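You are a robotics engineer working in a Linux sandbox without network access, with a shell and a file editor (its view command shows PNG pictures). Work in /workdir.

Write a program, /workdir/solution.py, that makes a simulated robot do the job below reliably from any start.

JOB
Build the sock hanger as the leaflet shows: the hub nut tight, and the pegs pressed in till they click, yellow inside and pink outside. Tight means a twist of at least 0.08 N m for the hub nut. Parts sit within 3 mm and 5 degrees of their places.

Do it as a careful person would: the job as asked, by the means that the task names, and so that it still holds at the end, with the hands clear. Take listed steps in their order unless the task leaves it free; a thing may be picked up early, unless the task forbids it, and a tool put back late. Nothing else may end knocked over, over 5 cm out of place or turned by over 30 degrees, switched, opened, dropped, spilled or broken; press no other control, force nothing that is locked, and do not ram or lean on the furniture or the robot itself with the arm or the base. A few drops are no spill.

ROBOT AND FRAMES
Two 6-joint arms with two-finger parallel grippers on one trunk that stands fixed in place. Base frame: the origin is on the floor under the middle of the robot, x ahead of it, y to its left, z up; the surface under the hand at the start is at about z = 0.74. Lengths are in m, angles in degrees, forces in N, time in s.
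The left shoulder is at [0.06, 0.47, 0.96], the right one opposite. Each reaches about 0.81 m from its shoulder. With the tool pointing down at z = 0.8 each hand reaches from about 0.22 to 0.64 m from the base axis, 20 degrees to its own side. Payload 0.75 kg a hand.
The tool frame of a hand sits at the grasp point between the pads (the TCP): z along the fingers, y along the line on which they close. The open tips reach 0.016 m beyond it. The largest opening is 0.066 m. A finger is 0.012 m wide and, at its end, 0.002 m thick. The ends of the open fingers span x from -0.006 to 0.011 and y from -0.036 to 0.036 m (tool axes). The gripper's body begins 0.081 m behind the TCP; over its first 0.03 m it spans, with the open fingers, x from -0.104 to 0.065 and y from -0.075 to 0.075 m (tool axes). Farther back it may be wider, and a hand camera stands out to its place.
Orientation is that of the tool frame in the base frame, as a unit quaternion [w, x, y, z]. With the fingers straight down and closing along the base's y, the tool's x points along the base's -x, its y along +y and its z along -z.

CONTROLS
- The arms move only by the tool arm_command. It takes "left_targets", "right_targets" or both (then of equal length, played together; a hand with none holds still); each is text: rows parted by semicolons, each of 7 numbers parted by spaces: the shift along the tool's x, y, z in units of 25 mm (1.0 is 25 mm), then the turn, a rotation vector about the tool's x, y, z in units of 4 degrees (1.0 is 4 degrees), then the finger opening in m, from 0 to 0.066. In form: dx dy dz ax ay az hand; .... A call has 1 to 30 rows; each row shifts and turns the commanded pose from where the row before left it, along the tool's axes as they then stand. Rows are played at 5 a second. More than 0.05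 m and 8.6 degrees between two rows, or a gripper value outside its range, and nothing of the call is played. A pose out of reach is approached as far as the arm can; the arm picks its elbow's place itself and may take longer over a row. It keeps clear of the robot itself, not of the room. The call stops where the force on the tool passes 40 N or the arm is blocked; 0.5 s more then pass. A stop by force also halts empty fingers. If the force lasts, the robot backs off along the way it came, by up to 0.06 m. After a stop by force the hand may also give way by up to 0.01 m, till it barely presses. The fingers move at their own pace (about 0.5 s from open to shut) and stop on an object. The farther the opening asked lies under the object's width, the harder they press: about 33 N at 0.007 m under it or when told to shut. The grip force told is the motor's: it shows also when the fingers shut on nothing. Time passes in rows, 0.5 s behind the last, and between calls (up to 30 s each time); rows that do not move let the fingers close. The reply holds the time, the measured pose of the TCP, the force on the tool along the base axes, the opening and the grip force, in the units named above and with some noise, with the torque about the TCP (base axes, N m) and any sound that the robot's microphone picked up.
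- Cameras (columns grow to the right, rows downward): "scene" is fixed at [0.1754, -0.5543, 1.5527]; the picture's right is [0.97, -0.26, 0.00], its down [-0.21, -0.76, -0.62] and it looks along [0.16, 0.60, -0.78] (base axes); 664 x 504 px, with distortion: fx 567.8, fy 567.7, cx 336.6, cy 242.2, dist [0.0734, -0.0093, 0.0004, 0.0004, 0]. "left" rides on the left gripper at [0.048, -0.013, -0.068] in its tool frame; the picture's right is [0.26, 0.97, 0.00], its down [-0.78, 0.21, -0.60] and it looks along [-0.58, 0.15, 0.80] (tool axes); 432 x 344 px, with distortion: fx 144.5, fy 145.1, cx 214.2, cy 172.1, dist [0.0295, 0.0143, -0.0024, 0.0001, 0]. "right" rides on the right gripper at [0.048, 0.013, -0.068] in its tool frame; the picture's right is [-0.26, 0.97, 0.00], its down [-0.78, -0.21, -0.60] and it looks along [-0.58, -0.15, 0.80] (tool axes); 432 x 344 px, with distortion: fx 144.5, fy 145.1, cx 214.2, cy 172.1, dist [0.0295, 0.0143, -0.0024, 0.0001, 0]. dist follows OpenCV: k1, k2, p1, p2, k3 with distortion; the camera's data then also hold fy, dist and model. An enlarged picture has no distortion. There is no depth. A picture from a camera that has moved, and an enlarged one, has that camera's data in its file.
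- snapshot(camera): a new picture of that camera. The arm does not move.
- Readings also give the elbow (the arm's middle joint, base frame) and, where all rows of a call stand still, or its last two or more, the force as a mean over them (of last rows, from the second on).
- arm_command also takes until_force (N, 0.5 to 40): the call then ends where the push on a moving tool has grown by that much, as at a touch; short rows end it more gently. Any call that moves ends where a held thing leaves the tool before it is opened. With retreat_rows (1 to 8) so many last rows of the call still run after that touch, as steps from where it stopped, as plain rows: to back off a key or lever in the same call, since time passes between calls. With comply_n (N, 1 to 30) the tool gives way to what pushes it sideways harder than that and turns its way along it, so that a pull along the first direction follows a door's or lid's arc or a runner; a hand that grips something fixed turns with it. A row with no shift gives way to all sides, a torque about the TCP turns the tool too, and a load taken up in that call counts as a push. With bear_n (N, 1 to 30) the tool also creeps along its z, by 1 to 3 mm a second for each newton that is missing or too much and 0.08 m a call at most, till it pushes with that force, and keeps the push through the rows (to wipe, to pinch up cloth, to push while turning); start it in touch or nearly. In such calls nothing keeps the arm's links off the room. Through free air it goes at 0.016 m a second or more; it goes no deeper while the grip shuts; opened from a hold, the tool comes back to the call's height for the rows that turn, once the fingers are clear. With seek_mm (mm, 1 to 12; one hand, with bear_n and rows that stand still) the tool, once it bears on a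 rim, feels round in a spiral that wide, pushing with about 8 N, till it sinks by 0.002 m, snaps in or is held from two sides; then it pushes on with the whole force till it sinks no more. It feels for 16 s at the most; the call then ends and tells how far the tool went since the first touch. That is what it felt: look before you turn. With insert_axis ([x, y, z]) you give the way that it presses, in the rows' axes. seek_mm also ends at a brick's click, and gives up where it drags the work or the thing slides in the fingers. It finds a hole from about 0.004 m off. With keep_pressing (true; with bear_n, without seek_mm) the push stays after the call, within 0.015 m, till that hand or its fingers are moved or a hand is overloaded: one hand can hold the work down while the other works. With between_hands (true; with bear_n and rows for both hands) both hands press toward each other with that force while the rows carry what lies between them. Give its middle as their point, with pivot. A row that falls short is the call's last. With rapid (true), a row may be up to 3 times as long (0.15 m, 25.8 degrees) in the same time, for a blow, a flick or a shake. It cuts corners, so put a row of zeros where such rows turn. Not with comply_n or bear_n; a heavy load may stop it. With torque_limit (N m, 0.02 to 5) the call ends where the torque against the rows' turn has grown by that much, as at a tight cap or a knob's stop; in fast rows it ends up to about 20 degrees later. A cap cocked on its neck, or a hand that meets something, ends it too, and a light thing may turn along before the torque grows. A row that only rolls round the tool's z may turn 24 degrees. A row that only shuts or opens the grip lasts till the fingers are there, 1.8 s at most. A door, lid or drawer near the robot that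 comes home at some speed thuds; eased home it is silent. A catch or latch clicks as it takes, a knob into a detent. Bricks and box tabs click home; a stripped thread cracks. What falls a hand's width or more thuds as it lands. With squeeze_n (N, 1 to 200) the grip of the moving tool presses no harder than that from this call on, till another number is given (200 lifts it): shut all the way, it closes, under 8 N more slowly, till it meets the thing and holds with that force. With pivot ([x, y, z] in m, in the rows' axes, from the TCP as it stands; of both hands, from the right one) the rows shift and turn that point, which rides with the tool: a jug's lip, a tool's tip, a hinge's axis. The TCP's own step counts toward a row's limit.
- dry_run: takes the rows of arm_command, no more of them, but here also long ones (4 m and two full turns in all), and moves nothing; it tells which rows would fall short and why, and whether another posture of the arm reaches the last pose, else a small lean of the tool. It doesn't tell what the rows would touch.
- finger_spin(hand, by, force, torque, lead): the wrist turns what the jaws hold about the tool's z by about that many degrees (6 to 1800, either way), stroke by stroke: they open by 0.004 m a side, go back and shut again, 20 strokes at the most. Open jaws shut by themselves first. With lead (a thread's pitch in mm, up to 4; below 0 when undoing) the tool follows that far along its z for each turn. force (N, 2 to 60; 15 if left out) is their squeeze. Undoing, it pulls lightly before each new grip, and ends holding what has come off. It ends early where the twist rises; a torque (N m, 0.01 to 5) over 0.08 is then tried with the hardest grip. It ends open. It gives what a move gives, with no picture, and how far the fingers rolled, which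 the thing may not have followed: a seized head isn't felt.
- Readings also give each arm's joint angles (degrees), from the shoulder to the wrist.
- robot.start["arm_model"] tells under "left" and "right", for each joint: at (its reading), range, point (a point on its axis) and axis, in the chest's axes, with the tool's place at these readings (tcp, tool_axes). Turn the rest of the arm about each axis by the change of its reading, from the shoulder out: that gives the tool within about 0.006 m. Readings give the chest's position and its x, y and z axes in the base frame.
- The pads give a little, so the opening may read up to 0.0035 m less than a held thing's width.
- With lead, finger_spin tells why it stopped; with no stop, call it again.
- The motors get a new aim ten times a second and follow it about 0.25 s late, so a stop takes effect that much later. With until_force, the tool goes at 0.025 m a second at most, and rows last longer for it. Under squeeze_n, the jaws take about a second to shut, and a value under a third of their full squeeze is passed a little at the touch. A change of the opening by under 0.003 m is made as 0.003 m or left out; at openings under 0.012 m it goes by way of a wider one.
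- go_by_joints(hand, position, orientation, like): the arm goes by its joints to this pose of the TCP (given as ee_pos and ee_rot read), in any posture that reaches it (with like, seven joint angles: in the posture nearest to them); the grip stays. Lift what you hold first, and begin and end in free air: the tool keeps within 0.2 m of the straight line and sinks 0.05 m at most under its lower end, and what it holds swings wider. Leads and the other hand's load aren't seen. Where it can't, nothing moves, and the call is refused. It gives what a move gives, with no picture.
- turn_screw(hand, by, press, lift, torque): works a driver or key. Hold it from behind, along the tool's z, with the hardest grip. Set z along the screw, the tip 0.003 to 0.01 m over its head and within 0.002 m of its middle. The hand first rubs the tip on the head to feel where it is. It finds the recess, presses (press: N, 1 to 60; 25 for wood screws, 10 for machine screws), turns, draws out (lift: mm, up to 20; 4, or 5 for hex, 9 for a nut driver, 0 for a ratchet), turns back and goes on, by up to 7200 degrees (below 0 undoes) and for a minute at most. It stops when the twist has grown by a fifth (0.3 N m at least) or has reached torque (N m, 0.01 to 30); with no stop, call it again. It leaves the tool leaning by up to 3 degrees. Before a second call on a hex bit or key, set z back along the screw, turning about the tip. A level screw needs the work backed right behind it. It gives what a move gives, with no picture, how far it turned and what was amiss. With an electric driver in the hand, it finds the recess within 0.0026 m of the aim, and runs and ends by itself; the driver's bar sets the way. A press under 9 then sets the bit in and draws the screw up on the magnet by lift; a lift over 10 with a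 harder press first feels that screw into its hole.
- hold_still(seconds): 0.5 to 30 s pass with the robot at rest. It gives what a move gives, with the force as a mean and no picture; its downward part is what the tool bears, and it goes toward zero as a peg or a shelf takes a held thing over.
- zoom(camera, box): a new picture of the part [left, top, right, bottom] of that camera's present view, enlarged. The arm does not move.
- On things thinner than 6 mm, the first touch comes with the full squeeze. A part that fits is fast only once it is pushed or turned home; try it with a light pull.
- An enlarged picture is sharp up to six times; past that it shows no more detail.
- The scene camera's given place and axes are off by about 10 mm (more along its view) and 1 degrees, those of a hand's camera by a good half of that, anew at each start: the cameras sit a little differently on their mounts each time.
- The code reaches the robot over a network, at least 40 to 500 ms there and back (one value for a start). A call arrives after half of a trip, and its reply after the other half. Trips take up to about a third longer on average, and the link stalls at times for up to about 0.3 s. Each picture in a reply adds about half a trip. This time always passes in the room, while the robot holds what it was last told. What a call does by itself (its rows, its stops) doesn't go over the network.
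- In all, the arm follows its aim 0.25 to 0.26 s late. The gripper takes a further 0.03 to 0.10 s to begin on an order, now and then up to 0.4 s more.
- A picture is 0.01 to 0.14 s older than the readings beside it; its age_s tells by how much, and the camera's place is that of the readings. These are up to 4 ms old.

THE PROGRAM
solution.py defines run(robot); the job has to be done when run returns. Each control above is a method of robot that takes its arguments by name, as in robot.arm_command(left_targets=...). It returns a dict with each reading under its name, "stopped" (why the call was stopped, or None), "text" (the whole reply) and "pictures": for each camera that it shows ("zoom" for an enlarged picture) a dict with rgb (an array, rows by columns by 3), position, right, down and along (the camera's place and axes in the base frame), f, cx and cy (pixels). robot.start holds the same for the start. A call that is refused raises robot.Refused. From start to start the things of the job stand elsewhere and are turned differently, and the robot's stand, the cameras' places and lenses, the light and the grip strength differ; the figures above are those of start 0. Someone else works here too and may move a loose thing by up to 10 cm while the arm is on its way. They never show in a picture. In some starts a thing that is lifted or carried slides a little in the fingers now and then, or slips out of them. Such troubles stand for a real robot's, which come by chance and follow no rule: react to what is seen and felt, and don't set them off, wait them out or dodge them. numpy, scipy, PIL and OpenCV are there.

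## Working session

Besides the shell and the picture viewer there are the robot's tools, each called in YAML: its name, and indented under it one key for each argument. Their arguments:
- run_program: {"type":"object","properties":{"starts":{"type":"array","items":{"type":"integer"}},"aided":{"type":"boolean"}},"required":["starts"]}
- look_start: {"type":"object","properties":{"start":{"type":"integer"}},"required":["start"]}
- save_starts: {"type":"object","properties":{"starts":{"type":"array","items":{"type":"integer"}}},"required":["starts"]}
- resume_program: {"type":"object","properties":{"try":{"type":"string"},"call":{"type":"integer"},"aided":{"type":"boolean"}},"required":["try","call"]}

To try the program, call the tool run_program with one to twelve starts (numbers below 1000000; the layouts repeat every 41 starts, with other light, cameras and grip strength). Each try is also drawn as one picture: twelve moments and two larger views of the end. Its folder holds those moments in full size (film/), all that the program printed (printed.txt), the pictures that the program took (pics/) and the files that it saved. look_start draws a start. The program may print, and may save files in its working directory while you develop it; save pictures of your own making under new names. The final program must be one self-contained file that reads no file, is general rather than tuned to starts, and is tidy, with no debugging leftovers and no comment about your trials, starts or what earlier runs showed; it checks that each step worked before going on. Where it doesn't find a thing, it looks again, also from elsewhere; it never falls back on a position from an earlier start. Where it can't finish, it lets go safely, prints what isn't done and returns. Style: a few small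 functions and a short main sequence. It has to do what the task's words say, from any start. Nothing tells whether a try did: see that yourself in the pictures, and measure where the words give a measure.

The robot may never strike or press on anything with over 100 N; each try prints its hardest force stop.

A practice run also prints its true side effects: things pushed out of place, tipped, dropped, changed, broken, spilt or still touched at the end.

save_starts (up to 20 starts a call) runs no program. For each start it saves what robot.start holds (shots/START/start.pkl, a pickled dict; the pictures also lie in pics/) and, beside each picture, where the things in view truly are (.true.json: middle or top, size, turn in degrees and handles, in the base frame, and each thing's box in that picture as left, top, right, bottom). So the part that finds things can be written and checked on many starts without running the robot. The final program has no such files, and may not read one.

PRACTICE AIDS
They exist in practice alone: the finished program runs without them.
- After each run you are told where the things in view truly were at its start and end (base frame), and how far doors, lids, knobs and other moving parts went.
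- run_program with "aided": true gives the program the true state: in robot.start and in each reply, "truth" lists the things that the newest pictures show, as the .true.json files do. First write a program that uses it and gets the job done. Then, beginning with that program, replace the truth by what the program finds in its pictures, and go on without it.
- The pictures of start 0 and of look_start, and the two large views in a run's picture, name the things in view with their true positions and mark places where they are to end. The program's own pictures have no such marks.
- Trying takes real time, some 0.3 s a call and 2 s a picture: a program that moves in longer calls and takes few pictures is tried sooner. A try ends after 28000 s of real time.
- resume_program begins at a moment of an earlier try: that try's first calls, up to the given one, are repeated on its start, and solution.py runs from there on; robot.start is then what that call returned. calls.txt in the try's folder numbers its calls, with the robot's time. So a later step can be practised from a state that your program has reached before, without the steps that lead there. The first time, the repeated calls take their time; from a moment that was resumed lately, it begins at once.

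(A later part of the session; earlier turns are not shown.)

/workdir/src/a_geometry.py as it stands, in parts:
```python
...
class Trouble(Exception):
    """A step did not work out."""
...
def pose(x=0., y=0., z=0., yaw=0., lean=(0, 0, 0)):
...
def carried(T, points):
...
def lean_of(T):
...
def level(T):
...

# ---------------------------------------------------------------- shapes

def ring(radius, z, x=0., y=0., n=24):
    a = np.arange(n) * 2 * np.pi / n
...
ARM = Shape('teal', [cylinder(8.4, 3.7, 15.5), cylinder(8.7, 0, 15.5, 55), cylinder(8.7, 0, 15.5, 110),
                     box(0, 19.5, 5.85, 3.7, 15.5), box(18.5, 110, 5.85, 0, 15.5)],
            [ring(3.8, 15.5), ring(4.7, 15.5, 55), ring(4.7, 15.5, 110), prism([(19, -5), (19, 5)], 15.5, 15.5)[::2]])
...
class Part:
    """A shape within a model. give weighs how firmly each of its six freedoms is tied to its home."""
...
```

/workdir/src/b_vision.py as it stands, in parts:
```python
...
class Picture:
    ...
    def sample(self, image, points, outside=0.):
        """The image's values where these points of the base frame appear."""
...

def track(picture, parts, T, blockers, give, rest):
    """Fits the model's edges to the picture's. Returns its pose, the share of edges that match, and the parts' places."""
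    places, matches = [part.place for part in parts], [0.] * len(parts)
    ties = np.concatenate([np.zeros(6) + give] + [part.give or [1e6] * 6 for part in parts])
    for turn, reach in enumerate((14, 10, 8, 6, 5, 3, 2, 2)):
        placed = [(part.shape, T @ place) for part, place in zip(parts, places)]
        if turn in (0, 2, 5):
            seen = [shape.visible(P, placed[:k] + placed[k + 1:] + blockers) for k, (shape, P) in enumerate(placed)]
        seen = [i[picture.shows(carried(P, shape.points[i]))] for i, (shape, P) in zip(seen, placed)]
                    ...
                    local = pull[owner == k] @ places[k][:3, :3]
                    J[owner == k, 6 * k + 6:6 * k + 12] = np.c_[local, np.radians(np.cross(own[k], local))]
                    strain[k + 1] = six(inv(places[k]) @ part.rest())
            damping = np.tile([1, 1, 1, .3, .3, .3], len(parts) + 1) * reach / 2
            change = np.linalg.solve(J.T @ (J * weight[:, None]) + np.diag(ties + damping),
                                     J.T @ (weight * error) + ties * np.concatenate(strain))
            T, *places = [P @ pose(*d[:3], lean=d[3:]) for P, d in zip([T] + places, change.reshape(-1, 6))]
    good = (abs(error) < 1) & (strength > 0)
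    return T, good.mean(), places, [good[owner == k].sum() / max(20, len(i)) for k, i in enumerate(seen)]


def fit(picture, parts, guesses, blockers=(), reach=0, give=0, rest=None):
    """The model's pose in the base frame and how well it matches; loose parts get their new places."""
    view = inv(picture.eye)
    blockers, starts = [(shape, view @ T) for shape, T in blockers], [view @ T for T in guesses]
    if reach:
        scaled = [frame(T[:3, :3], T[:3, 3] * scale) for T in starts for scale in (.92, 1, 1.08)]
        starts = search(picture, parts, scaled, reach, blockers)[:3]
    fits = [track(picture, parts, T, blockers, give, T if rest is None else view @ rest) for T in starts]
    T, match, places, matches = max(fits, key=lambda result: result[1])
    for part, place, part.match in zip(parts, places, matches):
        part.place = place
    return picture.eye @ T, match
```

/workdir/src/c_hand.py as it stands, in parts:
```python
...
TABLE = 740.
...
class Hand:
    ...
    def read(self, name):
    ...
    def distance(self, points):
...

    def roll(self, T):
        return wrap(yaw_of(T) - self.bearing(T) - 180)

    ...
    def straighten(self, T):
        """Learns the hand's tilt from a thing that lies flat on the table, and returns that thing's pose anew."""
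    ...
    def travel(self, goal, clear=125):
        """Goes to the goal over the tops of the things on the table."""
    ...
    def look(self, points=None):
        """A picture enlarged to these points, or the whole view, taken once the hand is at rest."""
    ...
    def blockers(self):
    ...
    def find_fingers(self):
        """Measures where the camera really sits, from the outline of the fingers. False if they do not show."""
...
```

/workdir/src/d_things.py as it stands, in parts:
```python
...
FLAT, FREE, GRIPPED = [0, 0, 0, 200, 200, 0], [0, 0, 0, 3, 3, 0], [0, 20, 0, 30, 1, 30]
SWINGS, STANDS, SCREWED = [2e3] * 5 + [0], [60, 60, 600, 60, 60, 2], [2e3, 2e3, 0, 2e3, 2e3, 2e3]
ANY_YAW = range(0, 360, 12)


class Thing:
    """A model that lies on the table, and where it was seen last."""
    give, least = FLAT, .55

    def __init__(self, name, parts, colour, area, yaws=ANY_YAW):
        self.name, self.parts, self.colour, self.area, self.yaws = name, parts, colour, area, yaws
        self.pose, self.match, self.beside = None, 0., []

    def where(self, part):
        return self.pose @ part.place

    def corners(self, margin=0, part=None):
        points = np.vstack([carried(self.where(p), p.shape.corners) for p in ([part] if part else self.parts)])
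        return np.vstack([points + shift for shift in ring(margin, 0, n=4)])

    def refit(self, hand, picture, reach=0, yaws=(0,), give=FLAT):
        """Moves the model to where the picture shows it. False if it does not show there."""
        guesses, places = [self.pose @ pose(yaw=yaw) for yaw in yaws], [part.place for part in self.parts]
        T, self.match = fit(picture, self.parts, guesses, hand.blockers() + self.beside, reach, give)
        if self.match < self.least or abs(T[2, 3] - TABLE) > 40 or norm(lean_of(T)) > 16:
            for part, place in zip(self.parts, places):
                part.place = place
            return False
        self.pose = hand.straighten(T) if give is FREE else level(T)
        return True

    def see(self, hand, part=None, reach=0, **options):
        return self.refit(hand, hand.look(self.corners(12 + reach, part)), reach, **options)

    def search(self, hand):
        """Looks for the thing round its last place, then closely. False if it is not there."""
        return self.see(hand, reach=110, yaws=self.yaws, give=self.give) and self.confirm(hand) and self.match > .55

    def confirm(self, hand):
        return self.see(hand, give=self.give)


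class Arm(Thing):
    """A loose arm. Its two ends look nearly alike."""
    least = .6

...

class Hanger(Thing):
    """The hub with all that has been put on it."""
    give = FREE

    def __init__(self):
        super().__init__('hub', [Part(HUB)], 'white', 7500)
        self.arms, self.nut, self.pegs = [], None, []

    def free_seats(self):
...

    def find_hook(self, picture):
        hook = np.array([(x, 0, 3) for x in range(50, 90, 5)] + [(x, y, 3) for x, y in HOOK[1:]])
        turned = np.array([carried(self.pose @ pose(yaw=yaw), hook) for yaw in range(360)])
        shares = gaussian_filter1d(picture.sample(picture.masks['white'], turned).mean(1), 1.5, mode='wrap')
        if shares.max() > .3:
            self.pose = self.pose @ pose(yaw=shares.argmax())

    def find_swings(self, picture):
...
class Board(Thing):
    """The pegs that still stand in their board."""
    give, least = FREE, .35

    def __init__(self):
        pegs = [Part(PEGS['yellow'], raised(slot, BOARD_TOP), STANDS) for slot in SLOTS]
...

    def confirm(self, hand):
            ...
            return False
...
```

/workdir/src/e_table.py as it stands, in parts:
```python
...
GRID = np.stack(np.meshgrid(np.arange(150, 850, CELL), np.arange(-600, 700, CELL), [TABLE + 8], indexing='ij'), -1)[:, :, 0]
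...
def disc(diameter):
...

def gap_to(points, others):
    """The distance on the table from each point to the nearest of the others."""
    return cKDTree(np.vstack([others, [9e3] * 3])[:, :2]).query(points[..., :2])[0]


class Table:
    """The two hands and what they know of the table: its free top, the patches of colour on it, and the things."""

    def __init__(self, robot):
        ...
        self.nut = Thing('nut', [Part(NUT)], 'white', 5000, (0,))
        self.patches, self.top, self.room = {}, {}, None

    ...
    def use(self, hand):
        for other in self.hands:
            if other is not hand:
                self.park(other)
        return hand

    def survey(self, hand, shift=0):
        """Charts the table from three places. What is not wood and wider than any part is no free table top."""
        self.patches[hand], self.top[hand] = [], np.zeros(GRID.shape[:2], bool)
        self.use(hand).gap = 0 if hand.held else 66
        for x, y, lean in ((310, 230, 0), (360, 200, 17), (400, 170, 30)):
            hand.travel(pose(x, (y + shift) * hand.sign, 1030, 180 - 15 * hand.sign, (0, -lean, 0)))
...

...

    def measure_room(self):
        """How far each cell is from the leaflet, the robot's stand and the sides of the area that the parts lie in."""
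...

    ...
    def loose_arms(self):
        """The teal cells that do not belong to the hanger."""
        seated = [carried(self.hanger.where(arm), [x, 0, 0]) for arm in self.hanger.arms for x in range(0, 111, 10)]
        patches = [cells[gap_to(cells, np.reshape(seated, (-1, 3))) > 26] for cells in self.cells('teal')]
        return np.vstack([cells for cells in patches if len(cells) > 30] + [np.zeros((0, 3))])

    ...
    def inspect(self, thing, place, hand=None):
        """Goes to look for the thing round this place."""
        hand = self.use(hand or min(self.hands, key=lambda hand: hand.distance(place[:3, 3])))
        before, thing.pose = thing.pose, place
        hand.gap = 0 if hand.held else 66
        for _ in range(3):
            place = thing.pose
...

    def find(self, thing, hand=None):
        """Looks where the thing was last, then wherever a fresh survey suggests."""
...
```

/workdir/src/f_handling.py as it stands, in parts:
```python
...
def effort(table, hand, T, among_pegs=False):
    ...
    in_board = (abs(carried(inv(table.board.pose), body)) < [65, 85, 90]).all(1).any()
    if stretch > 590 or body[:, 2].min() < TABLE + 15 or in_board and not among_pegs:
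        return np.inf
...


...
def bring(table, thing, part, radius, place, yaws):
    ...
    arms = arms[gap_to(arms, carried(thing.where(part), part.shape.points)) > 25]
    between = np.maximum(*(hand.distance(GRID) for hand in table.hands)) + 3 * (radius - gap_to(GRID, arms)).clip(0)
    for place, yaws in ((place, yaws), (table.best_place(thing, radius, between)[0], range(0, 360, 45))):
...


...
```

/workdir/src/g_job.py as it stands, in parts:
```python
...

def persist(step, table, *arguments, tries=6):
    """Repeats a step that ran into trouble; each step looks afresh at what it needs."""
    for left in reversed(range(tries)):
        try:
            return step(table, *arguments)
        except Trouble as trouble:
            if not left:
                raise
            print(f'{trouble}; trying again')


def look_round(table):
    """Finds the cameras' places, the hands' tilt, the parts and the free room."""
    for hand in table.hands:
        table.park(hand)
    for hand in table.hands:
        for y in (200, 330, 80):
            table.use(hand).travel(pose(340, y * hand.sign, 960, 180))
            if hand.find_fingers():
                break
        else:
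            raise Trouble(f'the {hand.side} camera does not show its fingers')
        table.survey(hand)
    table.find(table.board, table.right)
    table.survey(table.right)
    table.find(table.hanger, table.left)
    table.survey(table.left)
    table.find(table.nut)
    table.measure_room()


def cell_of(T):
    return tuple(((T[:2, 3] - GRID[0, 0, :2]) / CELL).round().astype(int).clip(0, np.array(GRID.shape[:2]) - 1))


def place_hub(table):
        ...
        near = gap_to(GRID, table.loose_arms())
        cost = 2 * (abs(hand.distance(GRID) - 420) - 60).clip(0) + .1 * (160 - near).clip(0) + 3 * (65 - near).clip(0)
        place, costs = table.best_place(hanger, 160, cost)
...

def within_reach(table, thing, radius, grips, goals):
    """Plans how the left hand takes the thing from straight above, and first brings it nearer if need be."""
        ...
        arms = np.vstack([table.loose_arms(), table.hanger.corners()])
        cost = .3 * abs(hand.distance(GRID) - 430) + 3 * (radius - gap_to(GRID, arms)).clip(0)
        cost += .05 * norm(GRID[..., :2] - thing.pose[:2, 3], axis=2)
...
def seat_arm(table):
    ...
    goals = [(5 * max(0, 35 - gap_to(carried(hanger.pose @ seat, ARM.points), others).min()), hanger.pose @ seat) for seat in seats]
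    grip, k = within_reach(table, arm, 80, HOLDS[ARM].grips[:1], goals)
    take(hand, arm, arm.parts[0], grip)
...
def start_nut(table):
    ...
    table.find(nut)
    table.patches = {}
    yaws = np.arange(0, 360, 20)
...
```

View /workdir/dev/b.png

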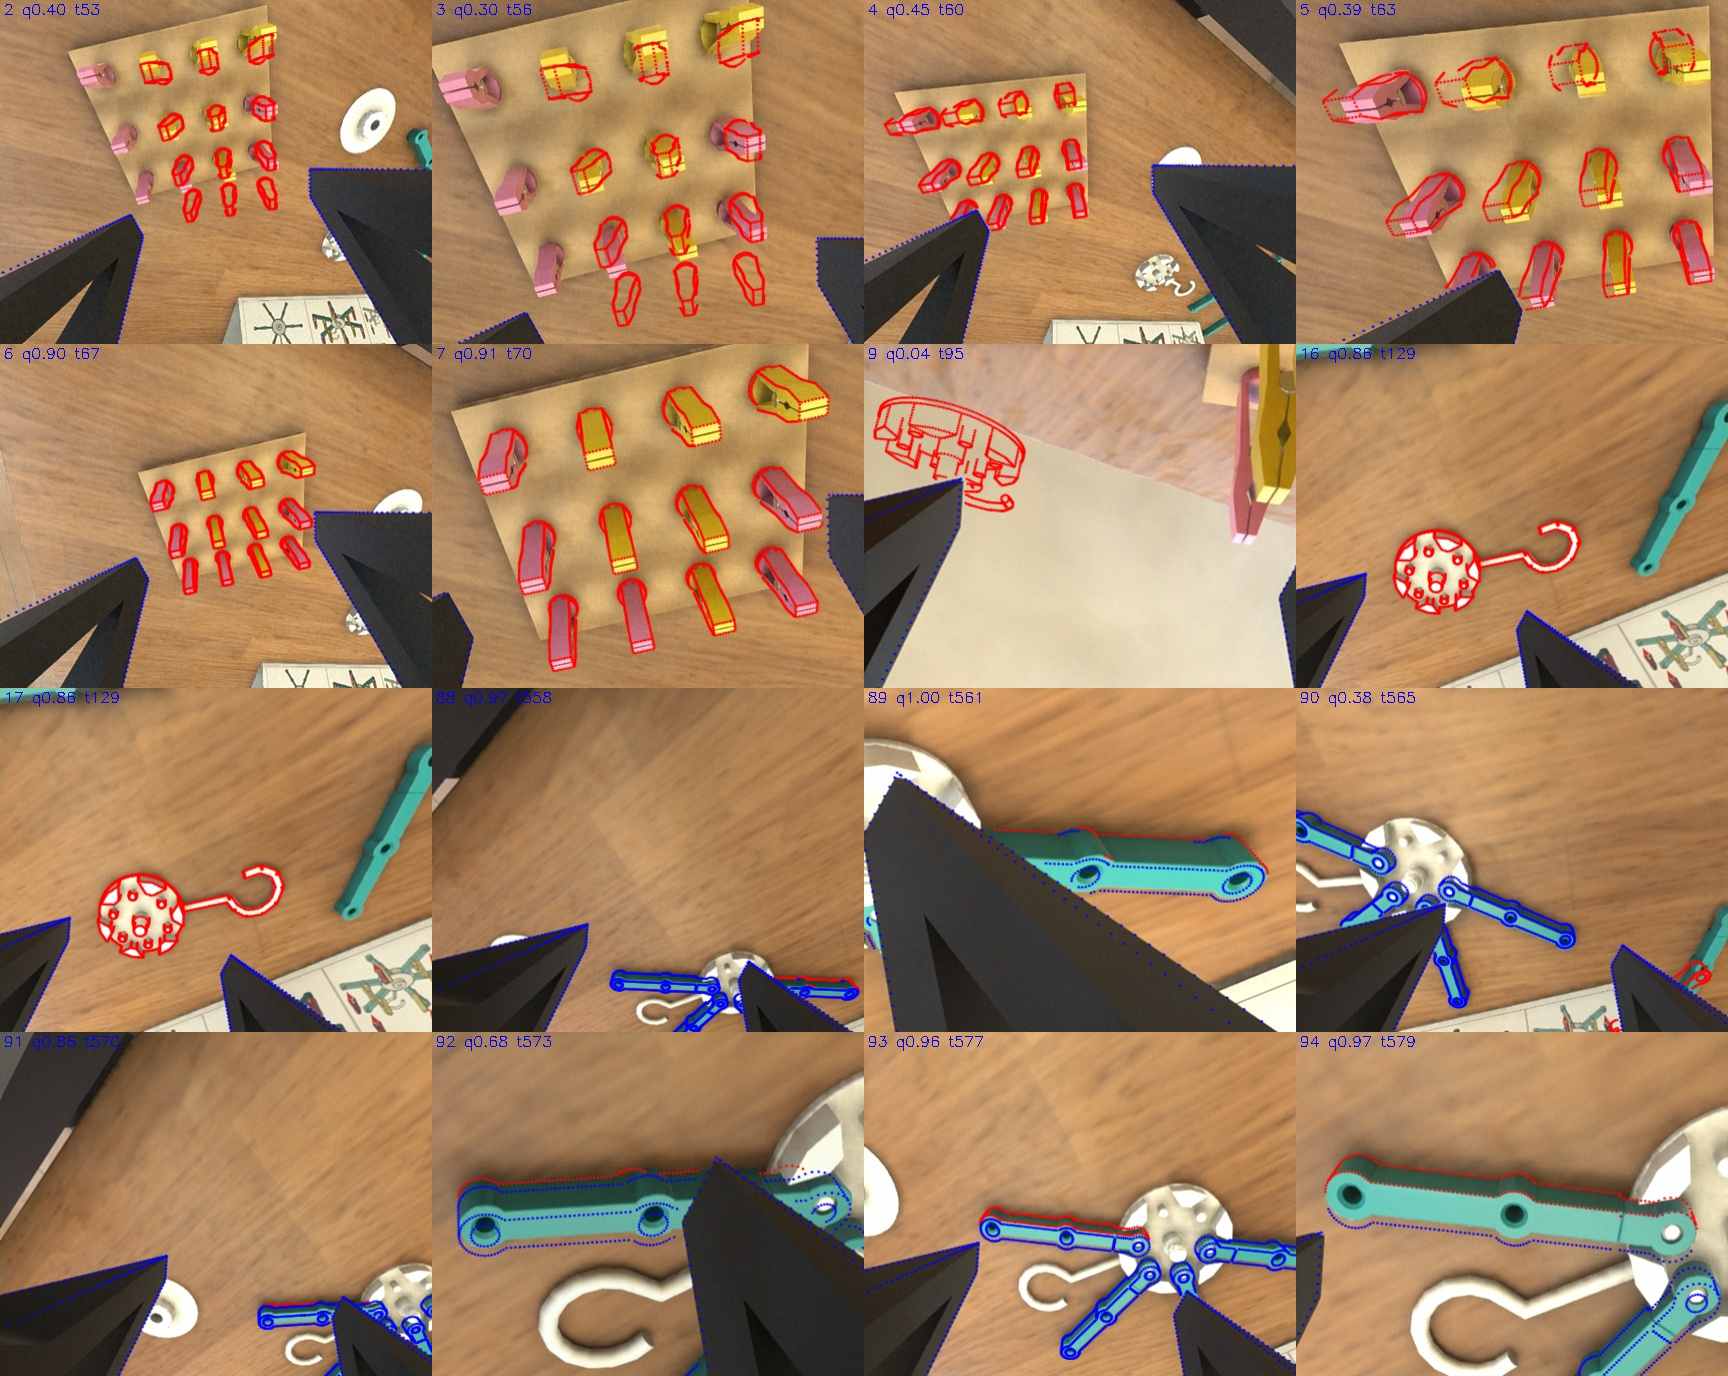

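View /workdir/dev/a.png

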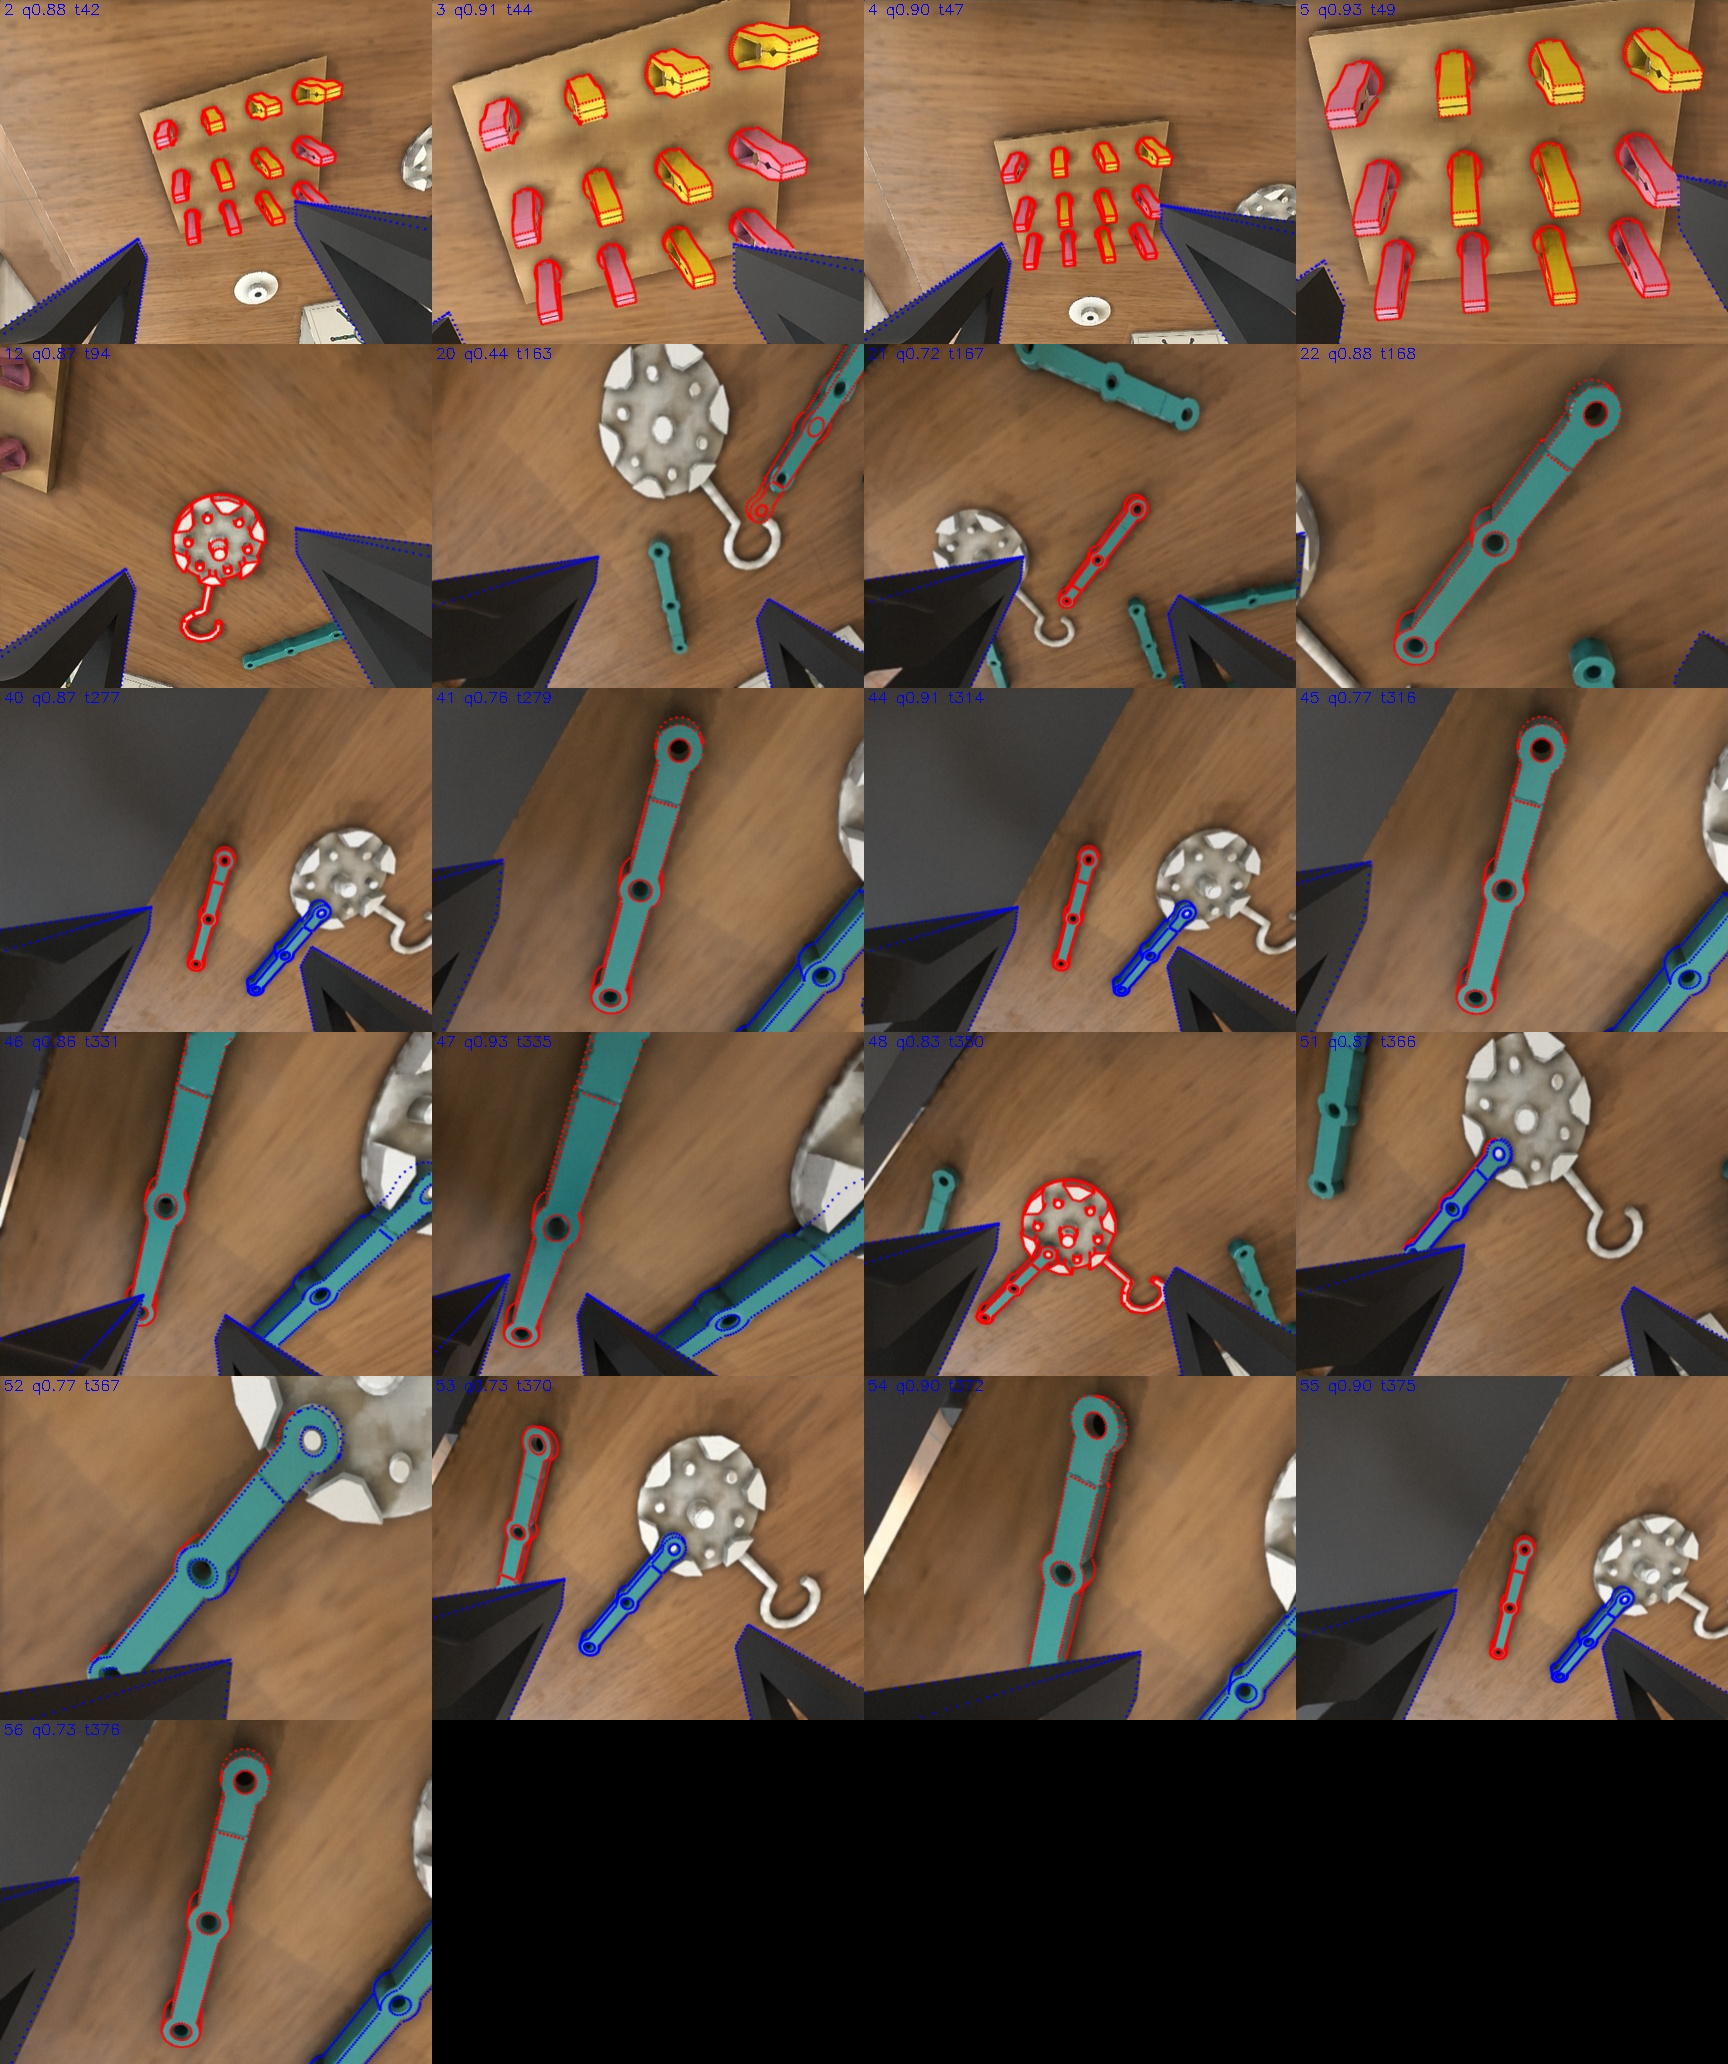

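View /workdir/runs/029_start1/film.png

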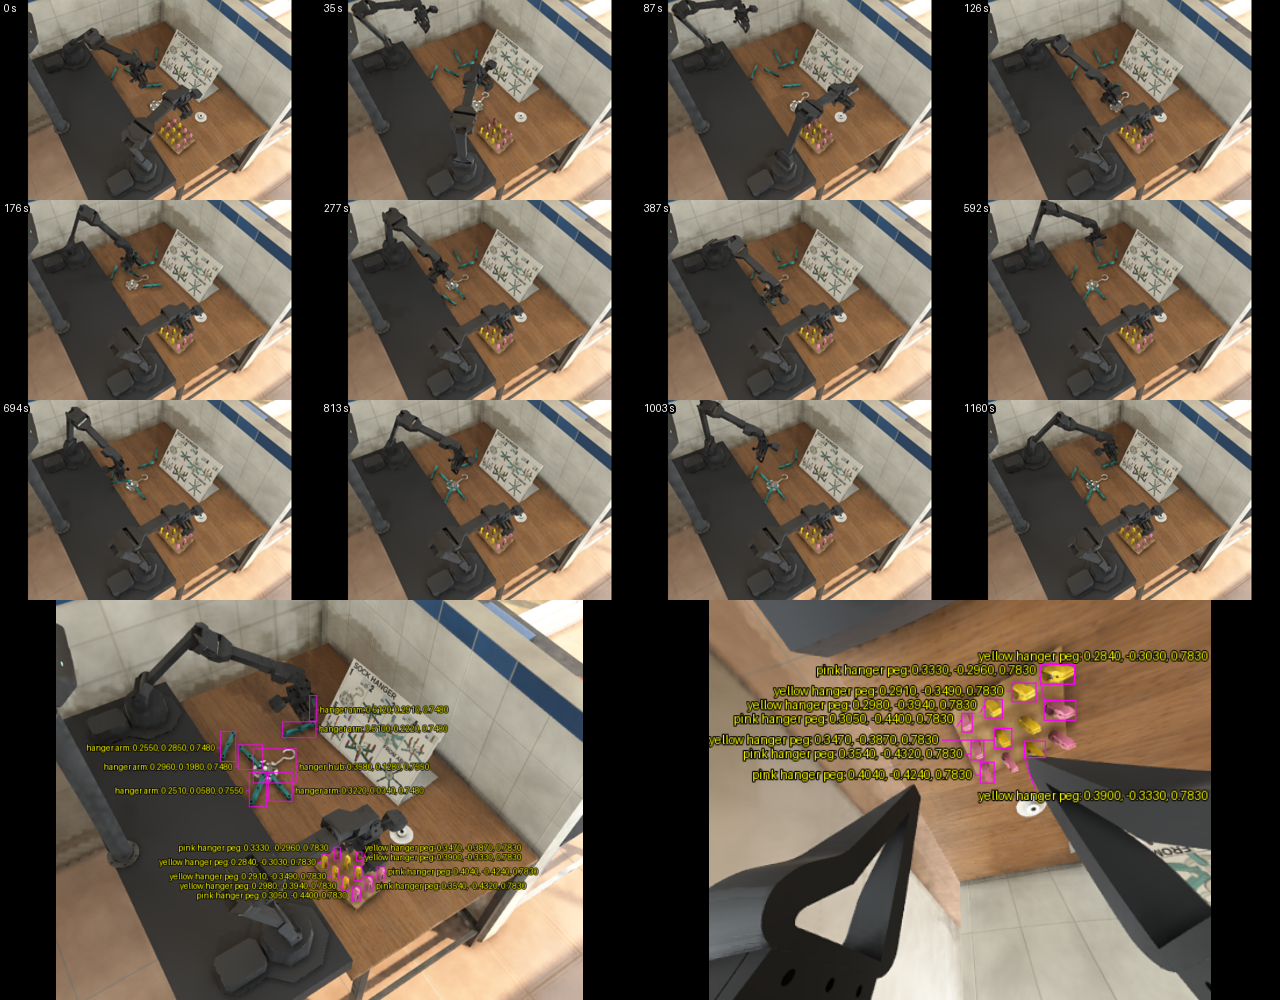

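View /workdir/dev/m0.png

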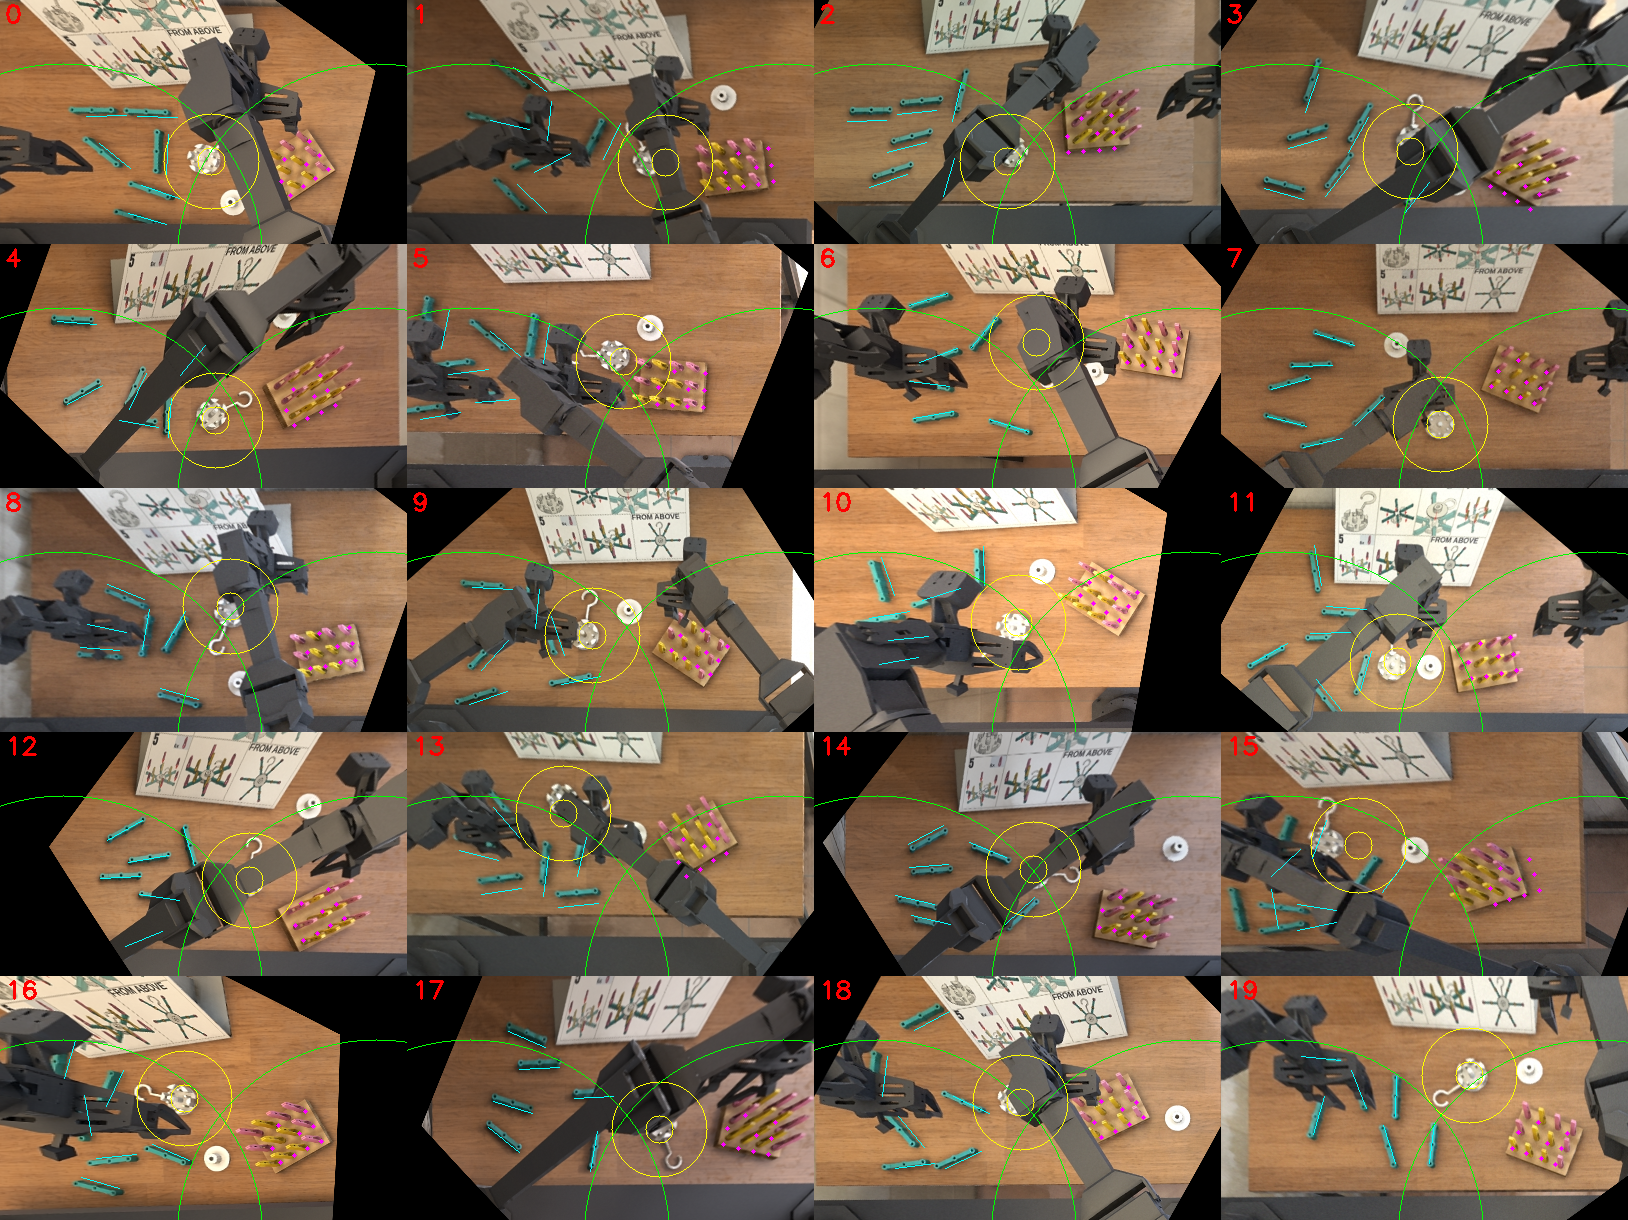

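```bash
cd /workdir && cat > dev/ed.py <<'EOF'
def sub(f, a, b, n=1):
    f='/workdir/src/'+f; s=open(f).read(); assert a in s, (f,a); open(f,'w').write(s.replace(a,b,n))
def swap(f, start, end, new):
    """replace from 'start' up to (not including) 'end'"""
    f='/workdir/src/'+f; s=open(f).read(); a=s.index(start); b=s.index(end,a+1) if end else len(s); open(f,'w').write(s[:a]+new+s[b:])
EOF
python - <<'EOF'
exec(open('/workdir/dev/ed.py').read())
sub('b_vision.py', "def track(picture, parts, T, blockers, give, rest):", "def track(picture, parts, T, blockers, give, rest, enough):")
sub('b_vision.py', "return T, good.mean(), places,", "return T, good.sum() / max(enough, len(good)), places,")
sub('b_vision.py', "reach=0, give=0, rest=None):", "reach=0, give=0, rest=None, enough=0):")
sub('b_vision.py', "reach, blockers)[:3]", "reach, blockers)[:3 if len(guesses) == 1 else 5]")
sub('b_vision.py', "else view @ rest) for", "else view @ rest, enough) for")
swap('d_things.py', 'class Thing:', 'class Hanger', '''class Thing:
    """A model that lies on the table, and where it was seen last."""
    give, least, enough = FLAT, .55, 150

    def __init__(self, name, parts, colour, area, yaws=ANY_YAW):
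        self.name, self.parts, self.colour, self.area, self.yaws = name, parts, colour, area, yaws
        self.pose, self.match, self.beside = None, 0., []

    def where(self, part):
        return self.pose @ part.place

    def corners(self, margin=0, part=None):
        points = np.vstack([carried(self.where(p), p.shape.corners) for p in ([part] if part else self.parts)])
        return np.vstack([points + shift for shift in ring(margin, 0, n=4)])

    def possible(self, T):
        return abs(T[2, 3] - TABLE) < 40 and norm(lean_of(T)) < 16

    def refit(self, hand, picture, reach=0, yaws=(0,), give=FLAT, least=0):
        """Moves the model to where the picture shows it. False if it does not show there."""
        guesses, places = [self.pose @ pose(yaw=yaw) for yaw in yaws], [part.place for part in self.parts]
        T, self.match = fit(picture, self.parts, guesses, hand.blockers() + self.beside, reach, give, None, self.enough)
        if self.match < max(least, self.least) or not self.possible(T):
            for part, place in zip(self.parts, places):
                part.place = place
            return False
        self.pose = hand.straighten(T) if give is FREE else level(T)
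        return True

    def search(self, hand):
        """Looks for the thing round its last place, then closely. False if it is not there."""
        picture = hand.look(self.corners(120))
        found = any(self.refit(hand, picture, reach, self.yaws, self.give, .6) for reach in (35, 110))
        return found and self.confirm(hand, hand.look(self.corners(12)))

    def confirm(self, hand, picture):
        return self.refit(hand, picture, give=self.give)


class Arm(Thing):
    """A loose arm. Its two ends look nearly alike."""
    least, enough = .6, 220

    def __init__(self, hanger):
        super().__init__('arm', [Part(ARM, pose(-55))], 'teal', 2300, range(0, 180, 12))
        self.beside, self.seated = [(ARM, hanger.where(arm)) for arm in hanger.arms], hanger.spokes()

    def possible(self, T):
        return super().possible(T) and gap_to(carried(T @ pose(-55), SPINE), self.seated).mean() > 18

    def confirm(self, hand, picture):
        return self.refit(hand, picture, yaws=(0, 180))


''')
sub('d_things.py', "ANY_YAW = range(0, 360, 12)\n", "ANY_YAW = range(0, 360, 12)\nSPINE = np.array([(x, 0, 8) for x in range(0, 111, 10)])\n")
swap('d_things.py', '    def refit(self, hand, picture, reach=0, yaws=(0,), give=FLAT):', '    def find_hook', '''    def spokes(self):
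        return np.reshape([carried(self.where(arm), SPINE) for arm in self.arms], (-1, 3))

    def refit(self, hand, picture, reach=0, yaws=(0,), give=FLAT, least=0):
        before, places = self.pose, [part.place for part in self.parts]
        if len(yaws) > 1:
            guesses = [before @ pose(yaw=yaw) for yaw in yaws]
            self.pose, reach = level(fit(picture, self.parts, guesses, hand.blockers(), reach, FLAT, None, self.enough)[0]), 0
            self.find_hook(picture)
            self.find_swings(picture)
        if super().refit(hand, picture, reach, (0,), give, least):
            return True
        self.pose = before
        for part, place in zip(self.parts, places):
            part.place = place
        return False

''')
sub('d_things.py', '''    def confirm(self, hand):
        picture = hand.look(self.corners(12))
        if not self.refit(hand, picture, give=FREE if len(self.parts) > 5 else FLAT):
''', '''    def confirm(self, hand, picture):
        if not self.refit(hand, picture, give=self.give, least=.6):
''')
sub('d_things.py', '''    give, least = FREE, .35
''', '''    least, enough = .35, 0

    @property
    def give(self):
        return FREE if len(self.parts) > 5 else FLAT
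''')
# gap_to moves up to the geometry
swap('e_table.py', 'def gap_to', 'class Table', '')
sub('a_geometry.py', '''

# ---------------------------------------------------------------- shapes''', '''

def gap_to(points, others):
    """The distance on the table from each point to the nearest of the others."""
    return cKDTree(np.vstack([others, [9e3] * 3])[:, :2]).query(points[..., :2])[0]


# ---------------------------------------------------------------- shapes''')
swap('e_table.py', '    def survey', '    def measure_room', '''    def survey(self, hands, shift=0):
        """Charts the table from three places a hand. What is not wood and wider than any part is no free table top."""
        self.patches = []
        for hand in hands:
            self.top[hand] = np.zeros(GRID.shape[:2], bool)
            self.use(hand).gap = 0 if hand.held else 66
            for x, y, lean in ((310, 230, 0), (360, 200, 17), (400, 170, 30)):
                hand.travel(pose(x, (y + shift) * hand.sign, 1030, 180 - 15 * hand.sign, (0, -lean, 0)))
                self.top[hand] |= self.chart(hand.look())

    def chart(self, picture):
        wood = np.pad(picture.sample(~np.any(list(picture.masks.values()), 0), GRID) > .5, 15).astype(np.uint8)
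        top = cv2.morphologyEx(cv2.morphologyEx(wood, cv2.MORPH_OPEN, disc(15)), cv2.MORPH_CLOSE, disc(125))[15:-15, 15:-15] > 0
        for colour, height in (('white', 0), ('teal', 0), ('peg', 45)):
            coloured = picture.sample(picture.masks[colour], GRID + (0, 0, height)) > .5
            count, labels = cv2.connectedComponents((top & coloured).astype(np.uint8))
            self.patches += [(colour, GRID[labels == k]) for k in range(1, count) if (labels == k).sum() > 30]
        return top

    def cells(self, colour):
        return [cells for c, cells in self.patches if c == colour]

''')
sub('e_table.py', "self.patches, self.top, self.room = {}, {}, None", "self.patches, self.top, self.room = [], {}, None")
sub('e_table.py', '''        seated = [carried(self.hanger.where(arm), [x, 0, 0]) for arm in self.hanger.arms for x in range(0, 111, 10)]
        patches = [cells[gap_to(cells, np.reshape(seated, (-1, 3))) > 26] for cells in self.cells('teal')]
''', '''        patches = [cells[gap_to(cells, self.hanger.spokes()) > 26] for cells in self.cells('teal')]
''')
sub('e_table.py', '''        hand = self.use(hand or min(self.hands, key=lambda hand: hand.distance(place[:3, 3])))
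''', '''        if hand is None or hand.distance(place[:3, 3]) > 760:
            hand = min(self.hands, key=lambda hand: hand.distance(place[:3, 3]))
''')
sub('e_table.py', "        hand.gap = 0 if hand.held else 66\n        for _ in range(3)", "        self.use(hand).gap = 0 if hand.held else 66\n        for _ in range(3)")
sub('e_table.py', '''                for other in self.hands:
                    self.survey(other, shift)
''', '''                self.survey(self.hands, shift)
''')
sub('c_hand.py', '''    def roll(self, T):''', '''    def toil(self, points, spread=0):
        """How hard it is to work straight down within this distance of these places."""
        return (abs(self.distance(points) - 420) + spread - 125).clip(0) + (250 + spread - norm(points[..., :2], axis=-1)).clip(0)

    def roll(self, T):''')
sub('f_handling.py', "if stretch > 590 or body", "if stretch > 590 or norm(T[:2, 3]) < 225 or body")
swap('g_job.py', 'def persist', 'def cell_of', '''def persist(step, table, *arguments, tries=6):
    """Repeats a step that ran into trouble; each step looks afresh at what it needs."""
    for left in reversed(range(tries)):
        try:
            return step(table, *arguments)
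        except Trouble as trouble:
            if not left:
                raise
            print(f'{trouble}; trying again')


def look_round(table):
    """Finds the cameras' places, the hands' tilt, the parts and the free room."""
    for hand in table.hands:
        for y in (200, 330, 80):
            table.use(hand).travel(pose(340, y * hand.sign, 960, 180))
            if hand.find_fingers():
                break
        else:
            raise Trouble(f'the {hand.side} camera does not show its fingers')
    table.survey(table.hands[::-1])
    table.find(table.hanger, table.left)
    table.find(table.board, table.right)
    table.survey(table.hands[::-1])
    table.find(table.nut)
    table.measure_room()


''')
sub('g_job.py', "        table.survey(hand)\n        near", "        table.survey([hand])\n        near")
sub('g_job.py', "cost = 2 * (abs(hand.distance(GRID) - 420) - 60).clip(0) + .1", "cost = 2 * hand.toil(GRID, 65) + .1")
sub('g_job.py', "cost = .3 * abs(hand.distance(GRID) - 430) + 3 * (radius", "cost = 2 * hand.toil(GRID, radius / 2) + 3 * (radius")
sub('g_job.py', '''            for hand in table.hands:
                table.survey(hand, shift)
        cells''', '''            table.survey(table.hands[::-1], shift)
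        cells''')
sub('g_job.py', "within_reach(table, arm, 80,", "within_reach(table, arm, 70,")
sub('g_job.py', "table.patches = {}", "table.patches = []")
sub('f_handling.py', "between = np.maximum(*(hand.distance(GRID) for hand in table.hands)) + 3", "between = np.maximum(*(hand.toil(GRID) for hand in table.hands)) + 3")
EOF
cat src/g_job.py | sed -n 28,110p
```

```text
    table.measure_room()


def cell_of(T):
    return tuple(((T[:2, 3] - GRID[0, 0, :2]) / CELL).round().astype(int).clip(0, np.array(GRID.shape[:2]) - 1))


def place_hub(table):
    """Brings the hub to where the left hand reaches all its pins and the arms have room."""
    hand, hanger = table.left, table.hanger
    for _ in range(4):
        table.find(hanger, hand if hand.distance(hanger.pose[:3, 3]) < 600 else None)
        table.survey([hand])
        near = gap_to(GRID, table.loose_arms())
        cost = 2 * hand.toil(GRID, 65) + .1 * (160 - near).clip(0) + 3 * (65 - near).clip(0)
        place, costs = table.best_place(hanger, 160, cost)
        rolls = [abs(hand.roll(hanger.pose @ seat @ HOLDS[ARM].grips[0])) for seat in hanger.free_seats()]
        if costs[cell_of(hanger.pose)] < costs.min() + (90 if hanger.arms or _ else 50) and max(rolls) < 168:
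            return
        bring(table, hanger, hanger.parts[0], 90, place, hand.bearing(pose(*place)) + np.arange(0, 360, 60))
    raise Trouble('the hub does not get to a place with room')


def within_reach(table, thing, radius, grips, goals):
    """Plans how the left hand takes the thing from straight above, and first brings it nearer if need be."""
    hand, part = table.left, thing.parts[0]
    for _ in range(3):
        choice = plan(table, [hand], thing.where(part), grips, goals)
        if choice and hand.stretch(thing.where(part) @ choice[1]) < 575:
            return choice[1:]
        arms = np.vstack([table.loose_arms(), table.hanger.corners()])
        cost = 2 * hand.toil(GRID, radius / 2) + 3 * (radius - gap_to(GRID, arms)).clip(0)
        cost += .05 * norm(GRID[..., :2] - thing.pose[:2, 3], axis=2)
        place = table.best_place(thing, radius, cost)[0]
        bring(table, thing, part, radius, place, hand.bearing(pose(*place)) + np.arange(-135, 136, 45))
        if not table.inspect(thing, thing.pose):
            break
    raise Trouble(f'the {thing.name} does not get within reach')


def find_arm(table):
    """The loose arm that is nearest to the hub."""
    arm = Arm(table.hanger)
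    for shift in (0, -70, 70):
        if shift:
            table.survey(table.hands[::-1], shift)
        cells = table.loose_arms()
        for _ in range(4):
            if len(cells):
                nearest = cells[norm(cells[:, :2] - table.hanger.pose[:2, 3], axis=1).argmin()]
                around = norm(cells - nearest, axis=1) < 70
                if table.inspect(arm, pose(*cells[around].mean(0)[:2], TABLE), table.left):
                    return arm
                cells = cells[~around]
    raise Trouble('no loose arm is to be seen')


def seat_arm(table):
    hand, hanger = table.left, table.hanger
    place_hub(table)
    arm = find_arm(table)
    others = table.loose_arms()
    others = others[gap_to(others, carried(arm.where(arm.parts[0]), ARM.points)) > 25]
    seats = hanger.free_seats()
    goals = [(5 * max(0, 35 - gap_to(carried(hanger.pose @ seat, ARM.points), others).min()), hanger.pose @ seat) for seat in seats]
    grip, k = within_reach(table, arm, 70, HOLDS[ARM].grips[:1], goals)
    take(hand, arm, arm.parts[0], grip)

    def seat():
        return hanger.pose @ seats[k]

    try:
        height = insert(hand, hanger, seat, 10.2)
        hand.move(raised(hand.at(), -1.5 - height), step=2.5)
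        if compare(hand, hanger, seat)[2] > 2.5:
            hand.lift(50)
            raise Trouble('the arm does not go down on its pin')
    except Trouble:
        if hand.held:
            put(hand, arm.where(arm.parts[0]))
        raise
    hand.let_go(40)
    hanger.arms.append(Part(ARM, seats[k], SWINGS))
```

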